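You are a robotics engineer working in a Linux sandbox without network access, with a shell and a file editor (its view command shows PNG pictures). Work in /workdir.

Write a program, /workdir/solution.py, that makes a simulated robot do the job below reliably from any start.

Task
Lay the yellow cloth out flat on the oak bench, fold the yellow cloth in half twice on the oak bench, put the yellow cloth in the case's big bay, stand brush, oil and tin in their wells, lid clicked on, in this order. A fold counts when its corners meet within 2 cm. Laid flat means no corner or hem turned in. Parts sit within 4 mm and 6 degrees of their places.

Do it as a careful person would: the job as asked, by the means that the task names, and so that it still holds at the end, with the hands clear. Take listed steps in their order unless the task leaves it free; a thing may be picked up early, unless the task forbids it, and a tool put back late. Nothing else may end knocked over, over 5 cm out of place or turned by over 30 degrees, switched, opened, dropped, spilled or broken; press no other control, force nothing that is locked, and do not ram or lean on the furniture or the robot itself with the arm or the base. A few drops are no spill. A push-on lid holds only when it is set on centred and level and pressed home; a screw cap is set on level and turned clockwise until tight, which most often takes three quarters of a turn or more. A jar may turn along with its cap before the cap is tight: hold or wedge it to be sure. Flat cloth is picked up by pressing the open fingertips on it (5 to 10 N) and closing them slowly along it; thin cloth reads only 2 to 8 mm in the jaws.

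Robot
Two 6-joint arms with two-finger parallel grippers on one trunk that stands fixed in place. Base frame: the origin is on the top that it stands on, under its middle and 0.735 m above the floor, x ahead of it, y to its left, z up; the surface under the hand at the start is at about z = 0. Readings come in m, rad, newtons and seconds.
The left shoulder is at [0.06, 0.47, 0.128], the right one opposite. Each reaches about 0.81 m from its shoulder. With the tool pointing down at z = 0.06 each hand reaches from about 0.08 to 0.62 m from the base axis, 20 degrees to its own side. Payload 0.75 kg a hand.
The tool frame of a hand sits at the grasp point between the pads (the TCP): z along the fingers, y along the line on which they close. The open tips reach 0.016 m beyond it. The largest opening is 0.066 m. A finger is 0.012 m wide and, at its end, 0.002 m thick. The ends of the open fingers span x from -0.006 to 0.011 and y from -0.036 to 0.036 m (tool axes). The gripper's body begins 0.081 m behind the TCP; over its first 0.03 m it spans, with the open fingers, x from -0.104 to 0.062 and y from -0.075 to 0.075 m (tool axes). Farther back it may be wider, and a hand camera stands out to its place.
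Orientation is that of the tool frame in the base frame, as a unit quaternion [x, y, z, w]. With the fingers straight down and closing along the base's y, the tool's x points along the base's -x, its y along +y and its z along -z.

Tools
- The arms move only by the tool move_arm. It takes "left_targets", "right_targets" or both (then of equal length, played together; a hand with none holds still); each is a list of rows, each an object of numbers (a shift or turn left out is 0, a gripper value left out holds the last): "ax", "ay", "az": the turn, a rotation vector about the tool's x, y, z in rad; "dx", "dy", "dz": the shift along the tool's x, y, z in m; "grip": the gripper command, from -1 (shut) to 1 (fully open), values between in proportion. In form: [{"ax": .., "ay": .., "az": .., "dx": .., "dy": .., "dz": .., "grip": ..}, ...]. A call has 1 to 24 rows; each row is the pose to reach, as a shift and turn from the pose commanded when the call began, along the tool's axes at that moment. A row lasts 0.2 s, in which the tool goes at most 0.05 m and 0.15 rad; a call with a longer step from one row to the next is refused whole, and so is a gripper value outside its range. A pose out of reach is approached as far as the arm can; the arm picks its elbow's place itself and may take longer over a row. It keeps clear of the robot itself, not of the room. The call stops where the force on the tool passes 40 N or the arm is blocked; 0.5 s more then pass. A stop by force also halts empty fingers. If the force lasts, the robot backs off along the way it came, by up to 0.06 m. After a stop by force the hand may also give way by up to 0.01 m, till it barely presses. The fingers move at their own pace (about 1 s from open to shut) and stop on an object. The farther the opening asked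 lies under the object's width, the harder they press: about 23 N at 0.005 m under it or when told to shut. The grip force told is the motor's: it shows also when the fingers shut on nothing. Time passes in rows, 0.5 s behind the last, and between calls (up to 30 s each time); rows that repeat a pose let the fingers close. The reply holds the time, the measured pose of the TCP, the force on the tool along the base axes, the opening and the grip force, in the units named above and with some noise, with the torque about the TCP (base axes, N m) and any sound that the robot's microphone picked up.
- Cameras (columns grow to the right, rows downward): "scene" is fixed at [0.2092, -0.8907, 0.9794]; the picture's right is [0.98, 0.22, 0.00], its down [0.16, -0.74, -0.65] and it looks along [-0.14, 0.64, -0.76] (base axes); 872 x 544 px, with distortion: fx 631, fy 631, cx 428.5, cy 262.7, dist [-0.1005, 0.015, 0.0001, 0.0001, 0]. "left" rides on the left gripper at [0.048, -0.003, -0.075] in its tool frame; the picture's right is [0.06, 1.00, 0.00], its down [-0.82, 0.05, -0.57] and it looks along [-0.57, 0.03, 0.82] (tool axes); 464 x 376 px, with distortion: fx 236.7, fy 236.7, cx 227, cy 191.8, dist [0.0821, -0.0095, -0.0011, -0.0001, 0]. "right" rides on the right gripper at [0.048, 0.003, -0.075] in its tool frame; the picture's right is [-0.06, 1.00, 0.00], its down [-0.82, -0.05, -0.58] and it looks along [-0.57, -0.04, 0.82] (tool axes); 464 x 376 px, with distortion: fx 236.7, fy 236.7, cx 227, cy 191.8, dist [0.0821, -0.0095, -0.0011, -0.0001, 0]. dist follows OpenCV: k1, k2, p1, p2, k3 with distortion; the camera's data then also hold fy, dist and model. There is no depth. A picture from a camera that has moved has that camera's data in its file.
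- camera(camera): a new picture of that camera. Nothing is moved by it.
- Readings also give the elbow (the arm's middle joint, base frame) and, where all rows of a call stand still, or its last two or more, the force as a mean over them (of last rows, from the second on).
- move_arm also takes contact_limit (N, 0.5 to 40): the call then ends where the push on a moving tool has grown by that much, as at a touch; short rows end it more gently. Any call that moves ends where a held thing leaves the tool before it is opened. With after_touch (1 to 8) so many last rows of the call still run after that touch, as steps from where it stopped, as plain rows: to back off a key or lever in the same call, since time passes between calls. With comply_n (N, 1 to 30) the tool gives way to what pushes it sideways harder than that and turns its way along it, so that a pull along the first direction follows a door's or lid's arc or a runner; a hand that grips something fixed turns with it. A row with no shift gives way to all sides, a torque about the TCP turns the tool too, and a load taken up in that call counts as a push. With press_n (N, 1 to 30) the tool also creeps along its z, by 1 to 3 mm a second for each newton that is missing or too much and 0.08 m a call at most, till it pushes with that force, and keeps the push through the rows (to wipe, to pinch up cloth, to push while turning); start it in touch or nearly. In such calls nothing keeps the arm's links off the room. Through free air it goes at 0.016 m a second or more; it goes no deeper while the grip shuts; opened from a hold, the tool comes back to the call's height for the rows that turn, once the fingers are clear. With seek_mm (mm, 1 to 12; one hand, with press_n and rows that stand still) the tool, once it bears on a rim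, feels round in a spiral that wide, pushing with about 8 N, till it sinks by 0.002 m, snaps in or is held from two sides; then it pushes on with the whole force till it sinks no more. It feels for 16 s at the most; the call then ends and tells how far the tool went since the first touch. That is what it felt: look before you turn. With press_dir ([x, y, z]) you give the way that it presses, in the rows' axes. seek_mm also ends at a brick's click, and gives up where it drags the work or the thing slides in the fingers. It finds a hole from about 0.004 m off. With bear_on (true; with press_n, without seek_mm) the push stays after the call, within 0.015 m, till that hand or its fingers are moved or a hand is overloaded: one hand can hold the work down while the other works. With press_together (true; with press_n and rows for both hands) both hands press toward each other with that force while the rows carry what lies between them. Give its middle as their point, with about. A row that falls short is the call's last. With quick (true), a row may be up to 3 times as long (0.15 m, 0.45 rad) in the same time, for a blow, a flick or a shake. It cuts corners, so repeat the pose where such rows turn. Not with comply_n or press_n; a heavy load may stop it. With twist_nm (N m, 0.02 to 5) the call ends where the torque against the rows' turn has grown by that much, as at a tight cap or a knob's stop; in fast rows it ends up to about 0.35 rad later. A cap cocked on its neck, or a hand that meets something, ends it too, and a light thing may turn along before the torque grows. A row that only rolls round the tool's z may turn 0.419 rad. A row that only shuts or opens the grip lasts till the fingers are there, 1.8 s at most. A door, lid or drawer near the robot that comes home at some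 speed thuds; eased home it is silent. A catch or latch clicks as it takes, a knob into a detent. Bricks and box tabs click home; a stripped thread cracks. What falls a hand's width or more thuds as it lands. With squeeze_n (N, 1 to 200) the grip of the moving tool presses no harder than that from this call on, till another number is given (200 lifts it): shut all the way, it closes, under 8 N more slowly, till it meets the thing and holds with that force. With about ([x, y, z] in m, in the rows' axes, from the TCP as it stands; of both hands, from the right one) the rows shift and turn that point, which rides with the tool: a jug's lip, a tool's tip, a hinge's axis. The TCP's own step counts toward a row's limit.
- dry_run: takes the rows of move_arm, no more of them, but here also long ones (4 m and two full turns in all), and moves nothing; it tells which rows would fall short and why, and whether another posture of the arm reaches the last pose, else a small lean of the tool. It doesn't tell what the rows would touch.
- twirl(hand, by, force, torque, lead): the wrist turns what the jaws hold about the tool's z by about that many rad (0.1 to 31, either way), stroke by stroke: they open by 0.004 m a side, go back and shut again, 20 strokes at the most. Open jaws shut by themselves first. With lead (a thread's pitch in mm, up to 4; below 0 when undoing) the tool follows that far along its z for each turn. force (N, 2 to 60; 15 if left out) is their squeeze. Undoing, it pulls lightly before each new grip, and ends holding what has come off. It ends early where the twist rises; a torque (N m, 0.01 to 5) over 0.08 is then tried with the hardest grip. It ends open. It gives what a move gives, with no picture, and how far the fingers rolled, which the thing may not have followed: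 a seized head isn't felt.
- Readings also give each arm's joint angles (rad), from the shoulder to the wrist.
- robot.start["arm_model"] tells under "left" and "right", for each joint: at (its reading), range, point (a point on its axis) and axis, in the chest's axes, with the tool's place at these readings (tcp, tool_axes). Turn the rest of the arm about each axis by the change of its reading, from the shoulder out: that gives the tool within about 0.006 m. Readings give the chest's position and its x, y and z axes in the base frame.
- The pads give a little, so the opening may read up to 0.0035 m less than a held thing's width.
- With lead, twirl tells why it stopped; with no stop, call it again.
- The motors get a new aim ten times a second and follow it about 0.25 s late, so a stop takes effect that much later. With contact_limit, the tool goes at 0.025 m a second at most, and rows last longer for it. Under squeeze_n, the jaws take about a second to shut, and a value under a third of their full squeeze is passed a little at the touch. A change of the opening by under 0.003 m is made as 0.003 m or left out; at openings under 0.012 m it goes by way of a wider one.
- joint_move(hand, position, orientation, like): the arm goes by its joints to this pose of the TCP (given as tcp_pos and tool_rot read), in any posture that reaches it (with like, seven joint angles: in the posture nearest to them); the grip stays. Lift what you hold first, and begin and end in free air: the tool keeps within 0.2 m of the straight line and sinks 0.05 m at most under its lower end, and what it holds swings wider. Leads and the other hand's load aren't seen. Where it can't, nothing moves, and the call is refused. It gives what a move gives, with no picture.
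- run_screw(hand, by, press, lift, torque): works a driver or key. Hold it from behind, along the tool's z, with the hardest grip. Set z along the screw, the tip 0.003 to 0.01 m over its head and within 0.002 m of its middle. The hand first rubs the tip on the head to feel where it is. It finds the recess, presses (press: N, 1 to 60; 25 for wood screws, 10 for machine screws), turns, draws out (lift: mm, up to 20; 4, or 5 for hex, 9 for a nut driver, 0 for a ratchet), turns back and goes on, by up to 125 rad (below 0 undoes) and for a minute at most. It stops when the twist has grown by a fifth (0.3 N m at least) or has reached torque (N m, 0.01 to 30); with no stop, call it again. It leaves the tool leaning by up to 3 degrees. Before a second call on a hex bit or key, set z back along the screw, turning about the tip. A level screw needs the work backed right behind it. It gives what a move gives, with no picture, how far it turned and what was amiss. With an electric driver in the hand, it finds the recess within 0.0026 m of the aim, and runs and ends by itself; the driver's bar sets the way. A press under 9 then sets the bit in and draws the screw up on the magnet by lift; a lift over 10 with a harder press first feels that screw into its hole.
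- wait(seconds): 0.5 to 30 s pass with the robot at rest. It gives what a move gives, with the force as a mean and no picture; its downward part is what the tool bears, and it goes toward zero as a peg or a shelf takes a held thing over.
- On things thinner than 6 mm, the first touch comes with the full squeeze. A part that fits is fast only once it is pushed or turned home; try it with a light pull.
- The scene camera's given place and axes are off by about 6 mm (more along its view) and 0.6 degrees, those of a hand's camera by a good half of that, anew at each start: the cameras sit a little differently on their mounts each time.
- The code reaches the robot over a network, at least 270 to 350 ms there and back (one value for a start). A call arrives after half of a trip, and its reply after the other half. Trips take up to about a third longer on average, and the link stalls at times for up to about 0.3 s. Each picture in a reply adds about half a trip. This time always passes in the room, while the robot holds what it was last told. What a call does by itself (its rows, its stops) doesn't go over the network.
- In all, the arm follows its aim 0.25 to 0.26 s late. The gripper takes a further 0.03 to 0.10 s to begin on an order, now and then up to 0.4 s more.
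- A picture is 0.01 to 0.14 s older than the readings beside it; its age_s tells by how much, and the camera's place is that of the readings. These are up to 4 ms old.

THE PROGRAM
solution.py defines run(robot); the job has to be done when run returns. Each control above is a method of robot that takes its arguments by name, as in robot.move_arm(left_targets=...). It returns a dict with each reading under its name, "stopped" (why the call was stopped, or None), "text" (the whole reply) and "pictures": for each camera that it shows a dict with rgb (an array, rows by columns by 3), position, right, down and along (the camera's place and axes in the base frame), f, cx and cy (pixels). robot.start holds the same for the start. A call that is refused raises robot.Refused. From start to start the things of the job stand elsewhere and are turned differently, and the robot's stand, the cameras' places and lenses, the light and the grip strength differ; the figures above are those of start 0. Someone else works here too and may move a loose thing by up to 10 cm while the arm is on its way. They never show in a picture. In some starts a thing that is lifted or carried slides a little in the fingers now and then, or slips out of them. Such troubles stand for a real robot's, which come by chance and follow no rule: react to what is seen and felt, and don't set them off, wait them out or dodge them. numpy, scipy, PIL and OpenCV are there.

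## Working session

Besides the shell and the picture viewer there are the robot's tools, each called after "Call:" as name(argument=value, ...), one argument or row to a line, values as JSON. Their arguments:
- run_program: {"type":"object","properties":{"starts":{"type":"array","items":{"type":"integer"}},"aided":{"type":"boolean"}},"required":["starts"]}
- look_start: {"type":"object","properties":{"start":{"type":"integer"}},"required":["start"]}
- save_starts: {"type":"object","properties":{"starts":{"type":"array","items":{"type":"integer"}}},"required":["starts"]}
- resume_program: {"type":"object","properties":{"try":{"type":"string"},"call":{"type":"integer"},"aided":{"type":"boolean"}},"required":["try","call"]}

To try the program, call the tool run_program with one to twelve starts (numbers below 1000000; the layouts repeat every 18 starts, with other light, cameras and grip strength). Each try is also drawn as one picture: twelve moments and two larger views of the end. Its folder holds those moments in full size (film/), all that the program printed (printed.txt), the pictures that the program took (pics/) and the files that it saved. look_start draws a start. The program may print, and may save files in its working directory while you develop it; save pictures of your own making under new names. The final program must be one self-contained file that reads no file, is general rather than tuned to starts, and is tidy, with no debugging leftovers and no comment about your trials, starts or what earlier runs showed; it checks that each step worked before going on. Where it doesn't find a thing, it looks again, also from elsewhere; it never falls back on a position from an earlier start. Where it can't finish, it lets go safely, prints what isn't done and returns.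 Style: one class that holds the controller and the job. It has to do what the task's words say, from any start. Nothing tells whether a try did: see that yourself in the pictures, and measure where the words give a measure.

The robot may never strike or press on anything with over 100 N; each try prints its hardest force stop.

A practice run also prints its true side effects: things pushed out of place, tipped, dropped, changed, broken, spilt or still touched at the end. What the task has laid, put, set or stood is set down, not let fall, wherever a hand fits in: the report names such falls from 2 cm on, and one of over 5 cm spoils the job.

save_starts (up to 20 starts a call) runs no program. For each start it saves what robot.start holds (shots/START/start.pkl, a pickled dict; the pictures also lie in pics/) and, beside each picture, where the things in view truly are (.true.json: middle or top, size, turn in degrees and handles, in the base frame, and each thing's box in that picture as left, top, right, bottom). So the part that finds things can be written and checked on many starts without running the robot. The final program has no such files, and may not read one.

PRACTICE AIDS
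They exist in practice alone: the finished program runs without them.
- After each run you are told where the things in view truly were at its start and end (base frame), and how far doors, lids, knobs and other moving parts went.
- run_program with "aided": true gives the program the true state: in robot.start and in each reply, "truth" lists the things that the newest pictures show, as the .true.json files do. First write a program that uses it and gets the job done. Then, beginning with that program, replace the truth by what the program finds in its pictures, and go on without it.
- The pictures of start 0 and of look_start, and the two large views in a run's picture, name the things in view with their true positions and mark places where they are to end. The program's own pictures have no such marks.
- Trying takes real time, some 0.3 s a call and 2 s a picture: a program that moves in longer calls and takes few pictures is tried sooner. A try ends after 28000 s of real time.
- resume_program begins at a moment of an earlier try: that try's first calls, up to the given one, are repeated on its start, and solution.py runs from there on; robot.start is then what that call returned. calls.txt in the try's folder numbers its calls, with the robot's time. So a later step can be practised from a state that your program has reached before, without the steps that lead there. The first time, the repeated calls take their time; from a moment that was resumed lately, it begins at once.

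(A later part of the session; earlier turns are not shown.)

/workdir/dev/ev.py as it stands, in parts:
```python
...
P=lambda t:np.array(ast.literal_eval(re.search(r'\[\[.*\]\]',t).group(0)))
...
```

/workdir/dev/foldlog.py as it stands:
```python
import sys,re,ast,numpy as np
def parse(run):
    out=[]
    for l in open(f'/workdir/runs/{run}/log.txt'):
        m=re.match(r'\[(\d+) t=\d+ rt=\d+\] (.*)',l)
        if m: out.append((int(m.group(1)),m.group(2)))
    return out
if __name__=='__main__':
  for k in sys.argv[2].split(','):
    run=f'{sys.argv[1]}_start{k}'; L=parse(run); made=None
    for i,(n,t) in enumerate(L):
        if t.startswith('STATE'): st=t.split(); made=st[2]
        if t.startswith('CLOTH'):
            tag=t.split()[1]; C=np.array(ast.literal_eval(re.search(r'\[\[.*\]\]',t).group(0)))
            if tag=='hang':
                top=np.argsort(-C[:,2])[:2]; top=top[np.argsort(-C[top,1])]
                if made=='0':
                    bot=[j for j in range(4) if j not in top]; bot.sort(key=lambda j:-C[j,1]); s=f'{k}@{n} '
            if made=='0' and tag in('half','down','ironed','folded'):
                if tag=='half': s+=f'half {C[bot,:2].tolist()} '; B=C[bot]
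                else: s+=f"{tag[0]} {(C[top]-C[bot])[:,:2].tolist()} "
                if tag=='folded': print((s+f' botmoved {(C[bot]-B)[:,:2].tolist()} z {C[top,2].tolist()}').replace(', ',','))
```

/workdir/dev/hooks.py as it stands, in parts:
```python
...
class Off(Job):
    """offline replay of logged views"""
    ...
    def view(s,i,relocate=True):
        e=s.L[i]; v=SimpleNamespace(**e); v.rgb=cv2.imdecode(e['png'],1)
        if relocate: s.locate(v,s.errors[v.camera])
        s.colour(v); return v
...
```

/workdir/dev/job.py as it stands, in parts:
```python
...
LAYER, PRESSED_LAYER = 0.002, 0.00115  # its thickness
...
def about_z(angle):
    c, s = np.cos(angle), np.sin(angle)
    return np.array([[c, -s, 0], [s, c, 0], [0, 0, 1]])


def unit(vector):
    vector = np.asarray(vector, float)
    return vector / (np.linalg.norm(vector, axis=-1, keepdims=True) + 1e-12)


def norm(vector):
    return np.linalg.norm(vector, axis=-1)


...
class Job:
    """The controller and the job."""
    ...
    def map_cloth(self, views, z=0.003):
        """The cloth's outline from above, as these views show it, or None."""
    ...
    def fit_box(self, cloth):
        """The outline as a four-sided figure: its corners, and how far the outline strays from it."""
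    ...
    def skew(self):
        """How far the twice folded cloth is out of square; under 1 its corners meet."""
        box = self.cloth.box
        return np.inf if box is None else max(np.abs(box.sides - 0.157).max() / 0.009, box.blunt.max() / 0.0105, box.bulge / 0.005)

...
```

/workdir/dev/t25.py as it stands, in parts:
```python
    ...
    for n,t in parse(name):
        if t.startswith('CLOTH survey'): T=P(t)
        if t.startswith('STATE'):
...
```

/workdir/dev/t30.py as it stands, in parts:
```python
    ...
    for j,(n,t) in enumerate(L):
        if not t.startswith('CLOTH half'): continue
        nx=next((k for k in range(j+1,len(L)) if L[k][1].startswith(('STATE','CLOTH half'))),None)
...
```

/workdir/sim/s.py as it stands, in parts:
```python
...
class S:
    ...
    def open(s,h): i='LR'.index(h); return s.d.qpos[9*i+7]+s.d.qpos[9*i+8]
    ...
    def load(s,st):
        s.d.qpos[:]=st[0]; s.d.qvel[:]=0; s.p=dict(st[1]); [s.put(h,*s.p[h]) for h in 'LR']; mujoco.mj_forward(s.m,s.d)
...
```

View /workdir/tmp/a.png

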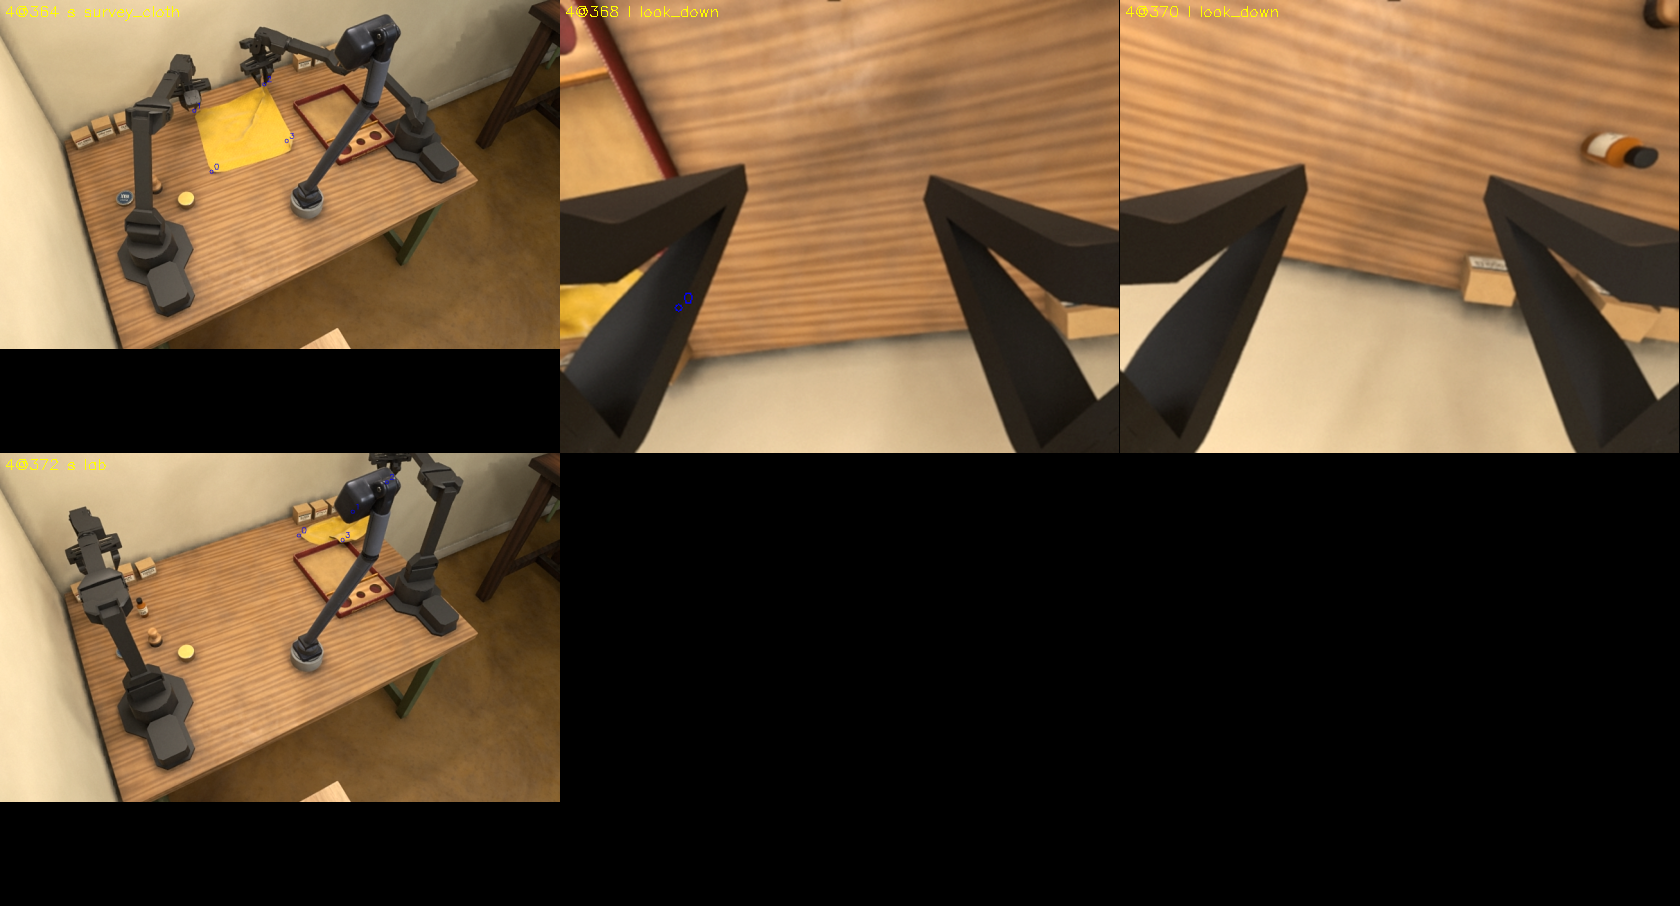

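```bash
cd /workdir/dev; cat > t31.py <<'E'
from hooks import *
from foldlog import parse
import glob,re
out=[]
for run in sys.argv[1].split(','):
  for d in sorted(glob.glob(f'/workdir/runs/{run}_start*'),key=lambda d:int(d.split('start')[1])):
    name=d.split('/')[-1]
    try: o=Off(name); S=[t for n,t in parse(name) if t.startswith('STATE')]
    except Exception as e: continue
    if len(S)!=len(o.maps): print(name,len(S),len(o.maps)); continue
    k=0
    for t,m in zip(S,o.maps):
        made=t.split()[4]
        if made in('0',): k=0; continue
        if made=='1': k=0
        else: k+=1
        idx=list(m['views']); z=0.003+LAYER*(2 if made=='2' else 1)
        if made=='bay': idx=idx[-1:]; z=0.012
        cl=o.map_cloth([o.view(i) for i in idx],z)
        if cl is None: continue
        out.append(dict(name=name,made=made,k=k,outline=cl.outline,area=cl.area,T=np.array(m['truth']),idx=idx))
pickle.dump(out,open(f'/tmp/pk_{sys.argv[1]}.pkl','wb')); print(len(out))
E
time (python3 t31.py 078 & python3 t31.py 076,075; wait); grep -h "STATE seen 0" ../runs/07[68]_start*/log.txt | awk '{print $10,$12}' | sort | tr '\n' ';'
```

```text
69
103
0.0911 0.93;0.0927 0.92;0.0936 0.96;0.0938 0.96;0.0942 0.95;0.0944 0.96;0.0947 0.95;0.0947 0.96;0.0948 0.95;0.0952 0.95;0.0955 0.96;0.0955 0.97;0.0957 0.96;0.096 0.96;0.0961 0.97;0.0961 0.97;0.0963 0.97;0.0965 0.96;0.0965 0.97;0.0966 0.96;0.0966 0.96;0.0968 0.97;0.0969 0.98;0.097 0.96;0.097 0.98;0.0973 0.98;0.0975 0.98;0.0976 0.99;0.0978 0.97;0.0978 0.98;0.098 0.97;0.0981 0.99;real	0m43.265s
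user	1m6.132s
sys	0m4.847s
```

```bash
cd /workdir/dev; cat > t32.py <<'E'
from hooks import *
import glob
D=sum([pickle.load(open(f,'rb')) for f in sorted(glob.glob('/tmp/pk_*.pkl'))],[])
o=Job.__new__(Job)
def square_fit(outline):
    c,wh,a=cv2.minAreaRect((outline*1000).astype(np.float32)); P=outline[::2]*1000
    def res(p):
        l=np.abs((P-p[:2])@about_z(p[2])[:2,:2])-p[3:5]/2
        return np.where((l>0).all(1),norm(l),l.max(1))
    f=least_squares(res,np.r_[c,np.radians(a),wh]); return f.x,f.fun
rows=[]
for d in D:
    if d['made']=='1': continue
    T=d['T']; g=max(norm(T[i]-T[j]) for i,j in combinations(range(4),2))*1e3
    b=o.fit_box(SimpleNamespace(outline=d['outline']))
    if b is None: continue
    x,r=square_fit(d['outline']); o.cloth=SimpleNamespace(box=b)
    rows.append((g,d['name'][1:].replace('_start','_'),d['made'],d['k'],o.skew(),b.bulge*1e3,b.blunt.max()*1e3,np.abs(b.sides-.157).max()*1e3,np.sqrt((r**2).mean()),r.max(),r.min(),*sorted(x[3:5]),d['area']*1e4))
for r in sorted(rows):
    if r[3]>1 and r[0]<70: print('%3.0f %-6s %-3s %d skew %.2f bulge %4.1f blunt %4.1f side %4.1f | rms %.2f max %4.1f min %5.1f  wh %.0f %.0f area %.0f'%r)
E
python3 t32.py
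```

```text
  8 76_6   bay 4 skew 0.49 bulge  1.4 blunt  5.2 side  4.0 | rms 1.13 max  3.3 min  -2.5  wh 155 158 area 245
  9 78_1   2   3 skew 0.72 bulge  3.0 blunt  7.6 side  5.4 | rms 1.50 max  3.7 min  -4.5  wh 157 157 area 246
 10 76_17  2   2 skew 0.64 bulge  3.1 blunt  5.7 side  5.8 | rms 1.20 max  2.4 min  -4.0  wh 156 159 area 247
 10 76_6   2   3 skew 0.42 bulge  2.1 blunt  3.4 side  3.5 | rms 1.67 max  3.5 min  -3.3  wh 154 156 area 239
 10 76_6   2   2 skew 0.60 bulge  3.0 blunt  2.9 side  4.1 | rms 1.09 max  2.9 min  -2.4  wh 155 158 area 245
 11 78_1   2   2 skew 0.87 bulge  3.0 blunt  9.1 side  7.8 | rms 1.15 max  2.7 min  -4.5  wh 156 160 area 249
 12 78_1   bay 4 skew 0.92 bulge  3.0 blunt  4.4 side  8.2 | rms 1.47 max  3.1 min  -4.9  wh 158 159 area 251
 13 78_11  2   3 skew 0.84 bulge  2.1 blunt  5.9 side  7.6 | rms 1.78 max  4.4 min  -4.3  wh 152 155 area 236
 14 76_17  2   3 skew 0.62 bulge  3.1 blunt  4.9 side  4.9 | rms 2.15 max  6.7 min  -4.6  wh 157 157 area 245
 15 78_3   2   2 skew 1.98 bulge  5.1 blunt 10.9 side 17.8 | rms 2.83 max  4.7 min  -9.6  wh 152 152 area 229
 15 78_7   bay 4 skew 0.66 bulge  2.2 blunt  6.0 side  6.0 | rms 1.56 max  5.3 min  -3.9  wh 157 158 area 248
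 16 78_12  bay 4 skew 0.86 bulge  2.4 blunt  8.6 side  7.7 | rms 1.86 max  4.9 min  -4.4  wh 154 159 area 244
 16 76_9   2   2 skew 0.76 bulge  2.3 blunt  8.0 side  5.5 | rms 1.10 max  2.8 min  -3.8  wh 155 161 area 249
 17 75_2   2   3 skew 0.64 bulge  2.5 blunt  6.5 side  5.8 | rms 2.21 max  4.2 min  -5.1  wh 152 154 area 233
 17 78_11  bay 4 skew 0.67 bulge  3.4 blunt  6.8 side  5.8 | rms 1.57 max  3.8 min  -3.2  wh 154 158 area 244
 17 76_9   2   3 skew 0.82 bulge  1.5 blunt  8.6 side  4.5 | rms 2.09 max  6.2 min  -5.6  wh 156 158 area 246
 18 75_2   bay 4 skew 0.57 bulge  1.9 blunt  3.7 side  5.1 | rms 1.19 max  2.7 min  -3.5  wh 154 157 area 243
 18 78_3   2   3 skew 2.48 bulge  3.5 blunt 10.7 side 22.4 | rms 3.67 max  7.4 min  -8.5  wh 145 152 area 221
 18 76_17  bay 4 skew 0.76 bulge  1.9 blunt  8.0 side  6.7 | rms 1.70 max  5.6 min  -4.2  wh 156 158 area 246
 19 75_14  2   3 skew 0.83 bulge  1.4 blunt  5.5 side  7.5 | rms 2.53 max  5.3 min  -6.1  wh 153 154 area 234
 19 78_0   bay 4 skew 0.87 bulge  1.7 blunt  9.1 side  7.1 | rms 1.42 max  2.1 min  -5.3  wh 154 155 area 237
 20 75_0   2   3 skew 1.62 bulge  8.1 blunt 14.2 side  7.3 | rms 2.88 max  6.4 min  -6.0  wh 151 154 area 231
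 21 78_12  2   3 skew 0.89 bulge  4.4 blunt  6.4 side  8.0 | rms 2.50 max  6.0 min  -5.3  wh 151 156 area 235
 21 78_11  2   2 skew 0.75 bulge  3.8 blunt  4.9 side  5.9 | rms 1.36 max  3.4 min  -4.0  wh 153 155 area 237
 22 78_16  2   3 skew 2.22 bulge  5.4 blunt  9.4 side 20.0 | rms 4.83 max 10.2 min -14.4  wh 149 156 area 231
 23 78_12  2   2 skew 0.89 bulge  4.4 blunt  6.5 side  7.4 | rms 1.54 max  5.4 min  -4.4  wh 155 161 area 250
 24 78_7   2   2 skew 1.60 bulge  8.0 blunt 10.5 side  8.7 | rms 2.37 max  4.1 min -11.2  wh 155 156 area 240
 24 76_8   2   3 skew 1.76 bulge  5.1 blunt 11.2 side 15.8 | rms 2.68 max  6.7 min  -7.8  wh 156 164 area 254
 24 75_22  2   2 skew 1.10 bulge  5.5 blunt  9.3 side  6.3 | rms 1.90 max  4.4 min  -7.3  wh 152 157 area 239
 25 76_9   bay 4 skew 0.82 bulge  1.5 blunt  8.6 side  4.7 | rms 1.26 max  3.6 min  -3.7  wh 156 158 area 247
 25 75_22  2   3 skew 2.19 bulge 10.9 blunt 14.9 side 13.2 | rms 2.61 max  7.1 min -10.7  wh 152 161 area 243
 25 78_15  bay 4 skew 0.81 bulge  4.0 blunt  7.5 side  5.0 | rms 1.81 max  4.7 min  -5.3  wh 157 159 area 249
 25 78_7   2   3 skew 0.74 bulge  3.7 blunt  6.3 side  5.1 | rms 2.28 max  5.7 min  -6.2  wh 154 159 area 244
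 25 78_16  2   2 skew 2.28 bulge  7.4 blunt 14.2 side 20.5 | rms 3.03 max  4.2 min -13.0  wh 151 165 area 248
 26 76_8   2   2 skew 1.84 bulge  4.6 blunt  8.1 side 16.6 | rms 1.66 max  3.3 min  -4.2  wh 156 165 area 257
 26 78_14  2   2 skew 1.83 bulge  8.4 blunt 15.9 side 16.5 | rms 3.22 max  6.8 min -10.5  wh 155 161 area 247
 26 75_13  2   2 skew 2.41 bulge 12.1 blunt 15.9 side  6.9 | rms 2.27 max  4.4 min  -7.6  wh 152 159 area 241
 27 75_14  2   2 skew 0.79 bulge  2.3 blunt  8.2 side  6.2 | rms 2.02 max  4.2 min  -5.2  wh 153 156 area 237
 27 75_3   2   3 skew 1.22 bulge  6.1 blunt 11.4 side  4.4 | rms 3.20 max  6.6 min  -6.8  wh 152 152 area 231
 27 78_14  2   3 skew 0.95 bulge  4.3 blunt  9.9 side  7.6 | rms 3.01 max  4.9 min -11.2  wh 151 158 area 238
 28 75_3   2   2 skew 1.92 bulge  9.6 blunt 11.5 side  8.4 | rms 2.39 max  5.3 min  -6.5  wh 150 153 area 229
 28 78_15  2   3 skew 0.93 bulge  3.9 blunt  9.4 side  8.3 | rms 2.25 max  4.2 min  -7.1  wh 155 161 area 249
 29 75_13  2   3 skew 2.71 bulge  7.2 blunt 15.2 side 24.4 | rms 4.01 max 11.5 min  -9.4  wh 153 162 area 247
 30 78_15  2   2 skew 2.33 bulge 11.7 blunt 19.1 side 16.8 | rms 2.55 max  4.1 min  -8.8  wh 161 161 area 259
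 31 76_5   2   3 skew 3.14 bulge 15.7 blunt 18.6 side 12.2 | rms 4.03 max  8.7 min -14.8  wh 152 161 area 242
 32 78_16  2   3 skew 5.15 bulge 25.8 blunt 25.5 side 19.7 | rms 5.70 max  9.7 min -21.8  wh 159 161 area 254
 32 78_5   2   3 skew 1.39 bulge  5.5 blunt 14.6 side  7.9 | rms 2.59 max  4.7 min  -7.5  wh 157 158 area 248
 32 75_0   bay 4 skew 1.02 bulge  2.2 blunt 10.7 side  3.4 | rms 2.01 max  4.4 min  -3.7  wh 153 156 area 239
 34 76_8   bay 4 skew 1.52 bulge  2.6 blunt 11.6 side 13.7 | rms 2.41 max  3.8 min  -7.1  wh 158 160 area 252
 35 78_14  bay 4 skew 1.54 bulge  5.9 blunt 16.1 side  9.0 | rms 3.42 max  7.9 min -11.1  wh 157 162 area 253
 35 78_0   2   3 skew 0.77 bulge  3.6 blunt  5.1 side  6.9 | rms 2.38 max  6.8 min  -6.2  wh 151 157 area 237
 36 75_12  2   2 skew 1.27 bulge  4.2 blunt 12.0 side 11.5 | rms 2.57 max  5.9 min  -7.8  wh 154 156 area 239
 36 76_5   bay 4 skew 3.79 bulge 13.6 blunt 17.5 side 34.1 | rms 4.38 max 12.0 min -12.7  wh 158 170 area 266
 37 75_4   2   3 skew 1.46 bulge  7.3 blunt  7.1 side  8.8 | rms 2.69 max  5.5 min  -8.3  wh 152 164 area 249
 38 78_5   2   2 skew 1.49 bulge  4.8 blunt 13.0 side 13.4 | rms 2.24 max  4.1 min  -8.2  wh 157 163 area 254
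 38 76_15  bay 4 skew 5.61 bulge 28.0 blunt 30.2 side 27.9 | rms 5.71 max 11.4 min -19.4  wh 167 170 area 281
 38 75_10  2   2 skew 1.00 bulge  3.0 blunt 10.5 side  5.7 | rms 1.54 max  3.6 min  -7.1  wh 155 157 area 244
 39 78_14  2   3 skew 1.42 bulge  6.3 blunt 11.2 side 12.8 | rms 2.98 max  6.6 min  -6.5  wh 150 160 area 239
 39 75_3   bay 4 skew 1.58 bulge  7.9 blunt 11.6 side  5.5 | rms 2.84 max  6.0 min  -5.6  wh 157 158 area 247
 39 75_21  2   2 skew 2.35 bulge  6.3 blunt  9.1 side 21.1 | rms 2.04 max  5.8 min  -3.5  wh 144 155 area 223
 39 78_0   2   2 skew 1.30 bulge  4.7 blunt  8.3 side 11.7 | rms 2.96 max  5.3 min  -8.9  wh 151 156 area 235
 40 78_12  2   3 skew 2.72 bulge 13.6 blunt  5.2 side 20.5 | rms 4.53 max 16.0 min  -6.5  wh 140 154 area 213
 41 75_0   2   2 skew 1.96 bulge  9.8 blunt 16.2 side  8.3 | rms 2.57 max  5.5 min -10.2  wh 150 157 area 235
 41 75_2   2   2 skew 1.13 bulge  4.0 blunt  7.0 side 10.2 | rms 1.68 max  4.5 min  -6.2  wh 148 154 area 228
 46 78_14  2   2 skew 1.87 bulge  9.3 blunt 12.9 side  9.5 | rms 2.87 max  7.0 min  -9.3  wh 154 156 area 239
 48 75_4   bay 4 skew 1.70 bulge  7.6 blunt  7.7 side 15.3 | rms 2.17 max  4.3 min  -5.6  wh 155 171 area 265
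 49 75_13  bay 4 skew 4.51 bulge 20.2 blunt 38.7 side 40.6 | rms 4.60 max 11.7 min -11.5  wh 158 171 area 267
 49 76_3   2   3 skew 4.43 bulge 22.1 blunt 25.2 side 15.1 | rms 3.51 max  7.2 min -14.1  wh 152 156 area 236
 50 75_4   2   2 skew 1.25 bulge  2.4 blunt  3.7 side 11.3 | rms 0.90 max  1.7 min  -3.3  wh 152 167 area 254
 51 75_14  bay 4 skew 5.60 bulge 28.0 blunt 28.9 side 31.3 | rms 5.02 max 13.2 min -14.7  wh 159 169 area 266
 52 76_3   2   2 skew 2.46 bulge 12.3 blunt 18.0 side 20.6 | rms 4.55 max 10.3 min -10.0  wh 137 148 area 201
 53 76_7   2   2 skew 5.10 bulge 12.9 blunt 18.7 side 45.9 | rms 5.18 max  7.2 min -15.1  wh 154 180 area 274
 57 76_15  2   3 skew 8.09 bulge 27.7 blunt 52.7 side 72.8 | rms 10.09 max 15.6 min -30.9  wh 156 172 area 259
 57 76_15  2   2 skew 4.26 bulge 12.7 blunt 14.0 side 38.4 | rms 5.75 max 17.8 min -15.8  wh 132 178 area 230
 62 76_7   2   3 skew 6.43 bulge 13.4 blunt 25.8 side 57.9 | rms 7.30 max 16.6 min -17.4  wh 151 183 area 271
 64 76_7   bay 4 skew 6.53 bulge 15.1 blunt 34.2 side 58.8 | rms 5.36 max 12.0 min -15.2  wh 154 183 area 279
 65 78_12  2   2 skew 2.26 bulge  5.7 blunt  7.8 side 20.4 | rms 1.53 max  5.9 min  -4.1  wh 139 156 area 216
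```

```bash
cd /workdir/dev; cat > t33.py <<'E'
from hooks import *
import glob
D=sum([pickle.load(open(f,'rb')) for f in sorted(glob.glob('/tmp/pk_*.pkl'))],[])
o=Job.__new__(Job); rows=[]
G=lambda T:max(norm(T[i]-T[j]) for i,j in combinations(range(4),2))*1e3
for i,d in enumerate(D):
    if d['made']!='1' or i+1==len(D) or D[i+1]['made']=='1' and D[i+1]['name']==d['name'] and D[i+1]['idx'][0]-d['idx'][-1]<4: continue
    T=d['T']; order=np.argsort(-T[:,1]); gl,gr=norm(T[order[0]]-T[order[1]])*1e3,norm(T[order[2]]-T[order[3]])*1e3
    b=o.fit_box(SimpleNamespace(outline=d['outline']))
    if b is None: continue
    nxt=[e for e in D[i+1:i+4] if e['name']==d['name'] and e['k']==3]
    ks=[np.argmax(b.corners@v) for v in ([1,1],[1,-1],[-1,-1],[-1,1])]; c=b.corners[ks]*1e3
    rows.append((max(gl,gr),gl,gr,d['name'][1:].replace('_start','_'),b.bulge*1e3,*b.blunt[ks]*1e3,norm(c[0]-c[3]),norm(c[1]-c[2]),norm(c[0]-c[1]),norm(c[2]-c[3]),G(nxt[0]['T']) if nxt else -1))
for r in sorted(rows): print('%3.0f l%3.0f r%3.0f %-6s bulge %4.1f blunt L%4.1f R%4.1f  %4.1f %4.1f  short L%.0f R%.0f hem %.0f fold %.0f -> %.0f'%r)
E
python3 t33.py
```

```text
  9 l  6 r  9 76_9   bulge  3.7 blunt L 6.4 R 6.4   6.8  4.1  short L155 R161 hem 314 fold 321 -> 17
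  9 l  9 r  5 75_22  bulge  4.5 blunt L 1.6 R 7.5   1.0  1.4  short L150 R154 hem 313 fold 275 -> 25
 10 l 10 r  7 76_8   bulge  6.1 blunt L 6.5 R11.7  10.0  2.6  short L156 R161 hem 316 fold 315 -> 24
 10 l 10 r 10 76_6   bulge  3.1 blunt L 5.1 R 4.0   4.0  4.6  short L154 R157 hem 320 fold 316 -> 10
 10 l 10 r  6 78_7   bulge  4.3 blunt L 6.6 R 3.1   6.3  3.9  short L152 R157 hem 313 fold 320 -> 25
 11 l 11 r  9 75_21  bulge  3.8 blunt L12.3 R 6.3   5.6  3.2  short L152 R157 hem 316 fold 315 -> -1
 13 l 13 r  4 78_15  bulge  8.6 blunt L11.8 R 7.6   0.3  1.5  short L152 R143 hem 321 fold 320 -> 28
 13 l 10 r 13 78_12  bulge  4.9 blunt L 7.2 R 4.3   4.2  4.6  short L154 R156 hem 312 fold 314 -> 21
 14 l 14 r  7 78_1   bulge 10.2 blunt L11.1 R 4.2   4.8  6.7  short L153 R152 hem 314 fold 319 -> 9
 15 l 15 r 11 75_0   bulge  7.2 blunt L 2.9 R11.2   4.3  4.3  short L152 R152 hem 317 fold 317 -> -1
 15 l 15 r  8 75_22  bulge  3.8 blunt L 3.0 R 2.2   2.7  7.4  short L151 R154 hem 319 fold 320 -> -1
 15 l 15 r 10 78_5   bulge  3.5 blunt L11.1 R 5.7   4.7  1.3  short L155 R154 hem 319 fold 319 -> 32
 15 l 15 r 12 76_15  bulge  6.4 blunt L 7.6 R 7.5   5.0  3.2  short L154 R152 hem 317 fold 317 -> 57
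 16 l  7 r 16 75_14  bulge  3.2 blunt L 4.1 R 4.3   2.4  3.4  short L155 R150 hem 319 fold 320 -> -1
 16 l 15 r 16 78_11  bulge  5.1 blunt L 6.9 R 9.4   5.0  0.3  short L156 R155 hem 319 fold 312 -> 13
 17 l  9 r 17 78_3   bulge  5.9 blunt L 8.5 R10.9   7.3  5.6  short L156 R153 hem 314 fold 320 -> 18
 17 l 17 r  5 76_5   bulge  2.4 blunt L 4.0 R 4.7   3.9  5.5  short L157 R154 hem 316 fold 317 -> 31
 17 l 16 r 17 75_10  bulge  6.7 blunt L 2.7 R10.1   5.0  0.9  short L145 R160 hem 306 fold 289 -> -1
 18 l  4 r 18 75_14  bulge  6.7 blunt L 0.6 R 9.1   1.4  5.3  short L153 R144 hem 308 fold 276 -> 19
 18 l 18 r 18 78_16  bulge  4.6 blunt L 8.4 R 6.2   4.1  3.1  short L147 R156 hem 317 fold 317 -> 32
 18 l 18 r 17 78_12  bulge 12.0 blunt L10.8 R 3.5   7.4  1.2  short L156 R147 hem 316 fold 318 -> 40
 18 l 18 r  4 78_0   bulge  5.0 blunt L 7.9 R10.2   3.4  2.5  short L156 R149 hem 323 fold 320 -> 35
 18 l 18 r  5 75_2   bulge  3.2 blunt L 5.8 R 6.6   5.3  5.3  short L151 R156 hem 321 fold 319 -> -1
 19 l 19 r 19 75_12  bulge 11.8 blunt L10.6 R15.4   4.7  1.3  short L137 R151 hem 314 fold 317 -> -1
 20 l 11 r 20 75_3   bulge  8.6 blunt L 2.4 R 9.7   1.3  6.8  short L157 R143 hem 319 fold 321 -> -1
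 20 l 20 r  5 76_17  bulge  3.4 blunt L 5.0 R 3.4   2.5  4.8  short L155 R155 hem 318 fold 319 -> 14
 21 l 21 r  6 75_2   bulge 21.2 blunt L 5.8 R 5.2  22.2  7.9  short L148 R150 hem 308 fold 281 -> 17
 21 l  5 r 21 76_7   bulge  4.8 blunt L 8.3 R10.3   4.6  4.3  short L155 R155 hem 322 fold 319 -> 62
 22 l 19 r 22 75_0   bulge 10.8 blunt L 0.5 R 4.6   4.7  7.0  short L152 R143 hem 307 fold 291 -> 20
 22 l  2 r 22 75_4   bulge  9.5 blunt L 2.5 R 6.0   3.5  0.5  short L146 R158 hem 298 fold 281 -> 37
 22 l 22 r  3 75_21  bulge  5.9 blunt L 3.2 R 4.3   0.5  7.5  short L151 R151 hem 307 fold 278 -> -1
 23 l 18 r 23 78_14  bulge  7.4 blunt L 6.7 R11.1   1.5  6.3  short L155 R152 hem 322 fold 320 -> 27
 23 l 23 r 11 78_16  bulge  5.9 blunt L12.4 R 6.7   6.7  3.3  short L152 R155 hem 324 fold 315 -> 22
 23 l 23 r 10 78_0   bulge  7.2 blunt L 5.1 R10.0   1.6  2.2  short L153 R157 hem 319 fold 320 -> -1
 24 l 24 r 11 78_14  bulge  5.6 blunt L 9.3 R 6.7   7.1  0.9  short L151 R157 hem 319 fold 315 -> 39
 24 l 13 r 24 78_2   bulge  3.0 blunt L 5.4 R 7.3   5.1  2.4  short L153 R156 hem 319 fold 316 -> 233
 25 l  3 r 25 75_12  bulge  8.8 blunt L 1.1 R 9.5   9.7  2.6  short L136 R153 hem 315 fold 280 -> -1
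 26 l 12 r 26 75_3   bulge  8.5 blunt L 6.5 R12.1   1.3  1.8  short L150 R147 hem 312 fold 273 -> 27
 28 l 14 r 28 76_3   bulge 12.5 blunt L 2.5 R11.4  10.8  3.3  short L150 R152 hem 323 fold 318 -> 49
 31 l 31 r  6 75_13  bulge  3.2 blunt L 5.7 R 6.3   3.0  1.7  short L151 R152 hem 314 fold 274 -> 29
 32 l 32 r 10 75_13  bulge  4.7 blunt L 6.0 R 5.7   4.7  6.7  short L152 R159 hem 316 fold 315 -> -1
```

```bash
cd /workdir/dev; cat > t34.py <<'E'
from hooks import *
from foldlog import parse
from ev import P
import re,glob
r=lambda x:np.round(x).astype(int).tolist()
G=lambda T:max(norm(T[i]-T[j]) for i,j in combinations(range(4),2))
rows=[]
for run in sys.argv[1].split(','):
  for d in sorted(glob.glob(f'/workdir/runs/{run}_start*'),key=lambda d:int(d.split('start')[1])):
    name=d.split('/')[-1]; L=parse(name); order=None; k=0
    for j,(n,t) in enumerate(L):
        if t.startswith('CLOTH half'): H=P(t)
        if t.startswith('CLOTH survey'): T=P(t)
        if t.startswith('STATE'):
            made=t.split()[4]
            if made=='1':
                S=T; up=list(np.argsort(-H[:,2])[:2]); Lf=list(np.argsort(-S[:,1])[:2]); R=[k for k in range(4) if k not in Lf]
                order=sorted(R,key=lambda k:k in up)+sorted(Lf,key=lambda k:k not in up); k=0; line=[]
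                fw=unit((S[R].mean(0)-S[Lf].mean(0))[:2]); M=np.array([fw,[-fw[1],fw[0]]]); S=S[order]
                line=[f"strip R{r(M@(S[1]-S[0])[:2])} L{r(M@(S[3]-S[2])[:2])}"]
            if made in('2','bay'):
                k+=1; A=T[order]; MM=M if k==1 else np.array([[0,1],[-1,0]]) @ np.eye(2)
                if k>1: MM=np.array([[0,1.],[-1,0]])
                X=(A[:,:2]-A[:2,:2].mean(0))@MM.T
                line.append(f"{made[0]}{k} b{r(X[1]-X[0])} t{r(X[3]-X[2])} c{r(X[2:].mean(0))} g{G(A):.0f}")
                if k==3: rows.append(X)
                if k>=3: print(name[1:].replace('_start','_').ljust(6),' | '.join(line if k==3 else line[-1:]).replace(', ',','))
X=np.array([x for x in rows if G(x)<50]); c=X[:,2:].mean(1)
print(len(X),'b',(X[:,1]-X[:,0]).mean(0),(X[:,1]-X[:,0]).std(0),'t',(X[:,3]-X[:,2]).mean(0),(X[:,3]-X[:,2]).std(0),'c',c.mean(0),c.std(0))
for sh in (0,4,7):
    Y=X.copy(); Y[:,2:]-=c.mean(0)-[sh,0]; print(sh,sorted(r([G(y) for y in Y])))
E
python3 t34.py 078; python3 t34.py 076
```

```text
78_0   strip R[3,1] L[-10,-14] | 21 b[4,1] t[2,-31] c[4,-22] g41 | 22 b[3,2] t[-5,-24] c[27,-15] g39 | 23 b[3,1] t[0,-14] c[30,-8] g35
78_0   b4 b[-3,3] t[-2,-9] c[16,0] g19
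78_1   strip R[6,0] L[-14,0] | 21 b[5,2] t[3,-7] c[-8,-2] g13 | 22 b[5,1] t[3,-10] c[0,0] g11 | 23 b[7,2] t[3,-5] c[0,4] g9
78_1   b4 b[-1,6] t[1,-3] c[-3,6] g12
78_2   strip R[-7,-13] L[2,4] | 21 b[-5,-7] t[-188,-127] c[-80,-74] g227 | 22 b[-2,-4] t[-156,-166] c[-62,-92] g228 | 23 b[0,-4] t[-173,-156] c[-74,-90] g233
78_3   strip R[-6,-11] L[2,6] | 21 b[-6,-7] t[-19,-10] c[5,-17] g34 | 22 b[-4,-2] t[-6,6] c[8,-5] g15 | 23 b[-3,-2] t[1,17] c[10,-2] g18
78_5   strip R[3,2] L[-6,-13] | 21 b[13,0] t[-32,4] c[-22,-23] g49 | 22 b[15,5] t[5,-10] c[21,-18] g38 | 23 b[16,5] t[2,-6] c[17,-18] g32
78_7   strip R[5,-4] L[-6,4] | 21 b[5,-4] t[-6,1] c[7,-23] g30 | 22 b[3,-4] t[-1,7] c[16,-10] g24 | 23 b[3,-2] t[0,5] c[22,0] g25
78_7   b4 b[0,1] t[1,3] c[0,7] g15
78_11  strip R[-7,-10] L[-2,-14] | 21 b[-9,-10] t[-11,-14] c[3,-11] g28 | 22 b[-1,-3] t[-6,-15] c[8,-10] g21 | 23 b[-1,-3] t[-4,-6] c[8,-4] g13
78_11  b4 b[-1,-3] t[-17,0] c[-3,2] g17
78_12  strip R[-3,-17] L[-10,-15] | 21 b[-3,-14] t[-6,-12] c[-38,-18] g53 | 22 b[-9,-15] t[-40,-7] c[-40,7] g65 | 23 b[-10,-16] t[-31,23] c[18,8] g40
78_12  strip R[10,-5] L[-10,-1] | 21 b[7,-3] t[3,-2] c[7,-17] g24 | 22 b[6,-3] t[-5,-1] c[14,-7] g23 | 23 b[6,-2] t[0,3] c[14,-8] g21
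78_12  b4 b[4,2] t[-13,8] c[-2,-4] g16
78_14  strip R[-9,15] L[-2,18] | 21 b[-5,17] t[-12,-1] c[2,-11] g23 | 22 b[-2,17] t[-13,11] c[12,-3] g26 | 23 b[-4,18] t[-7,12] c[18,0] g27
78_14  b4 b[-6,18] t[-25,15] c[-4,12] g35
78_14  strip R[-4,-10] L[-9,-11] | 21 b[-4,-10] t[-28,-23] c[18,-24] g43 | 22 b[4,-14] t[0,-27] c[34,-8] g46 | 23 b[2,-15] t[6,-12] c[33,4] g39
78_15  strip R[2,1] L[-13,3] | 21 b[-1,20] t[-4,-2] c[15,-15] g32 | 22 b[2,21] t[-9,5] c[18,-8] g30 | 23 b[1,20] t[-5,10] c[21,-1] g28
78_15  b4 b[-4,20] t[-8,8] c[-4,7] g25
78_16  strip R[-8,-11] L[-16,-9] | 21 b[-3,-10] t[1,-20] c[6,4] g22 | 22 b[0,-10] t[7,-16] c[12,11] g25 | 23 b[3,-6] t[11,-5] c[13,26] g32
78_16  strip R[6,-9] L[-14,-12] | 21 b[4,-7] t[-55,-38] c[-11,-8] g71 | 22 b[6,-3] t[-31,-62] c[-2,-16] g73 | 23 b[7,-2] t[1,-8] c[10,15] g22
13 b [ 2.3077 -0.1538] [6.0686 9.9834] t [-1.7692  1.0769] [ 9.5366 11.118 ] c [16.4231  1.3077] [ 8.6954 10.4376]
0 [9, 11, 15, 17, 18, 20, 21, 22, 23, 23, 25, 31, 39]
4 [12, 12, 13, 17, 18, 19, 20, 20, 24, 25, 27, 30, 39]
7 [11, 14, 15, 15, 17, 19, 21, 22, 25, 28, 29, 30, 39]
76_3   strip R[-19,18] L[-4,12] | 21 b[-6,10] t[-11,10] c[27,-16] g45 | 22 b[-11,2] t[-14,1] c[38,8] g52 | 23 b[-11,1] t[-15,-1] c[31,21] g49
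76_3   b4 b[40,-34] t[-211,60] c[-102,94] g268
76_5   strip R[5,-3] L[-6,9] | 21 b[4,-4] t[-74,-6] c[-13,-7] g84 | 22 b[6,-4] t[-88,32] c[-23,5] g94 | 23 b[4,0] t[-10,10] c[24,3] g31
76_5   b4 b[1,2] t[-33,13] c[11,6] g36
76_6   strip R[-1,-4] L[-7,-7] | 21 b[-1,-3] t[-16,-4] c[-1,-8] g18 | 22 b[1,-3] t[-5,-3] c[5,-3] g10 | 23 b[2,-4] t[-4,1] c[5,0] g10
76_6   b4 b[1,-2] t[-8,-2] c[0,-1] g8
76_7   strip R[-11,5] L[-3,4] | 21 b[-9,11] t[-10,0] c[-12,29] g42 | 22 b[-7,13] t[-15,5] c[-9,39] g53 | 23 b[-5,13] t[-6,12] c[-2,48] g62
76_7   b4 b[-6,11] t[-19,15] c[-22,41] g64
76_8   strip R[-3,-1] L[-2,3] | 21 b[-1,0] t[-29,-18] c[-17,9] g36 | 22 b[-1,1] t[-15,-7] c[-11,13] g26 | 23 b[-1,0] t[-6,-3] c[-10,16] g24
76_8   b4 b[-1,0] t[-21,-4] c[-20,9] g34
76_9   strip R[0,-7] L[-5,3] | 21 b[-1,-8] t[-5,-8] c[-17,-2] g26 | 22 b[3,-7] t[-6,-2] c[-10,6] g16 | 23 b[3,-5] t[-2,3] c[-8,9] g17
76_9   b4 b[1,-2] t[-13,3] c[-16,6] g25
76_15  strip R[-1,1] L[-12,4] | 21 b[2,6] t[-9,3] c[-37,29] g55 | 22 b[0,8] t[-23,7] c[-6,42] g57 | 23 b[1,9] t[-17,9] c[19,44] g57
76_15  b4 b[-5,8] t[-9,5] c[16,28] g38
76_17  strip R[1,4] L[-16,12] | 21 b[1,3] t[0,-8] c[-11,-9] g22 | 22 b[-1,3] t[-1,-2] c[-1,2] g10 | 23 b[1,3] t[-2,3] c[-2,7] g14
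76_17  b4 b[2,2] t[-14,6] c[-8,5] g18
6 b [-0.3333 -0.8333] [5.0222 2.7938] t [-6.5     2.1667] [4.6815 4.0995] c [6.75   9.1667] [15.5851  7.261 ]
0 [10, 12, 17, 21, 27, 39]
4 [6, 13, 13, 17, 30, 43]
7 [5, 10, 15, 15, 33, 46]
```

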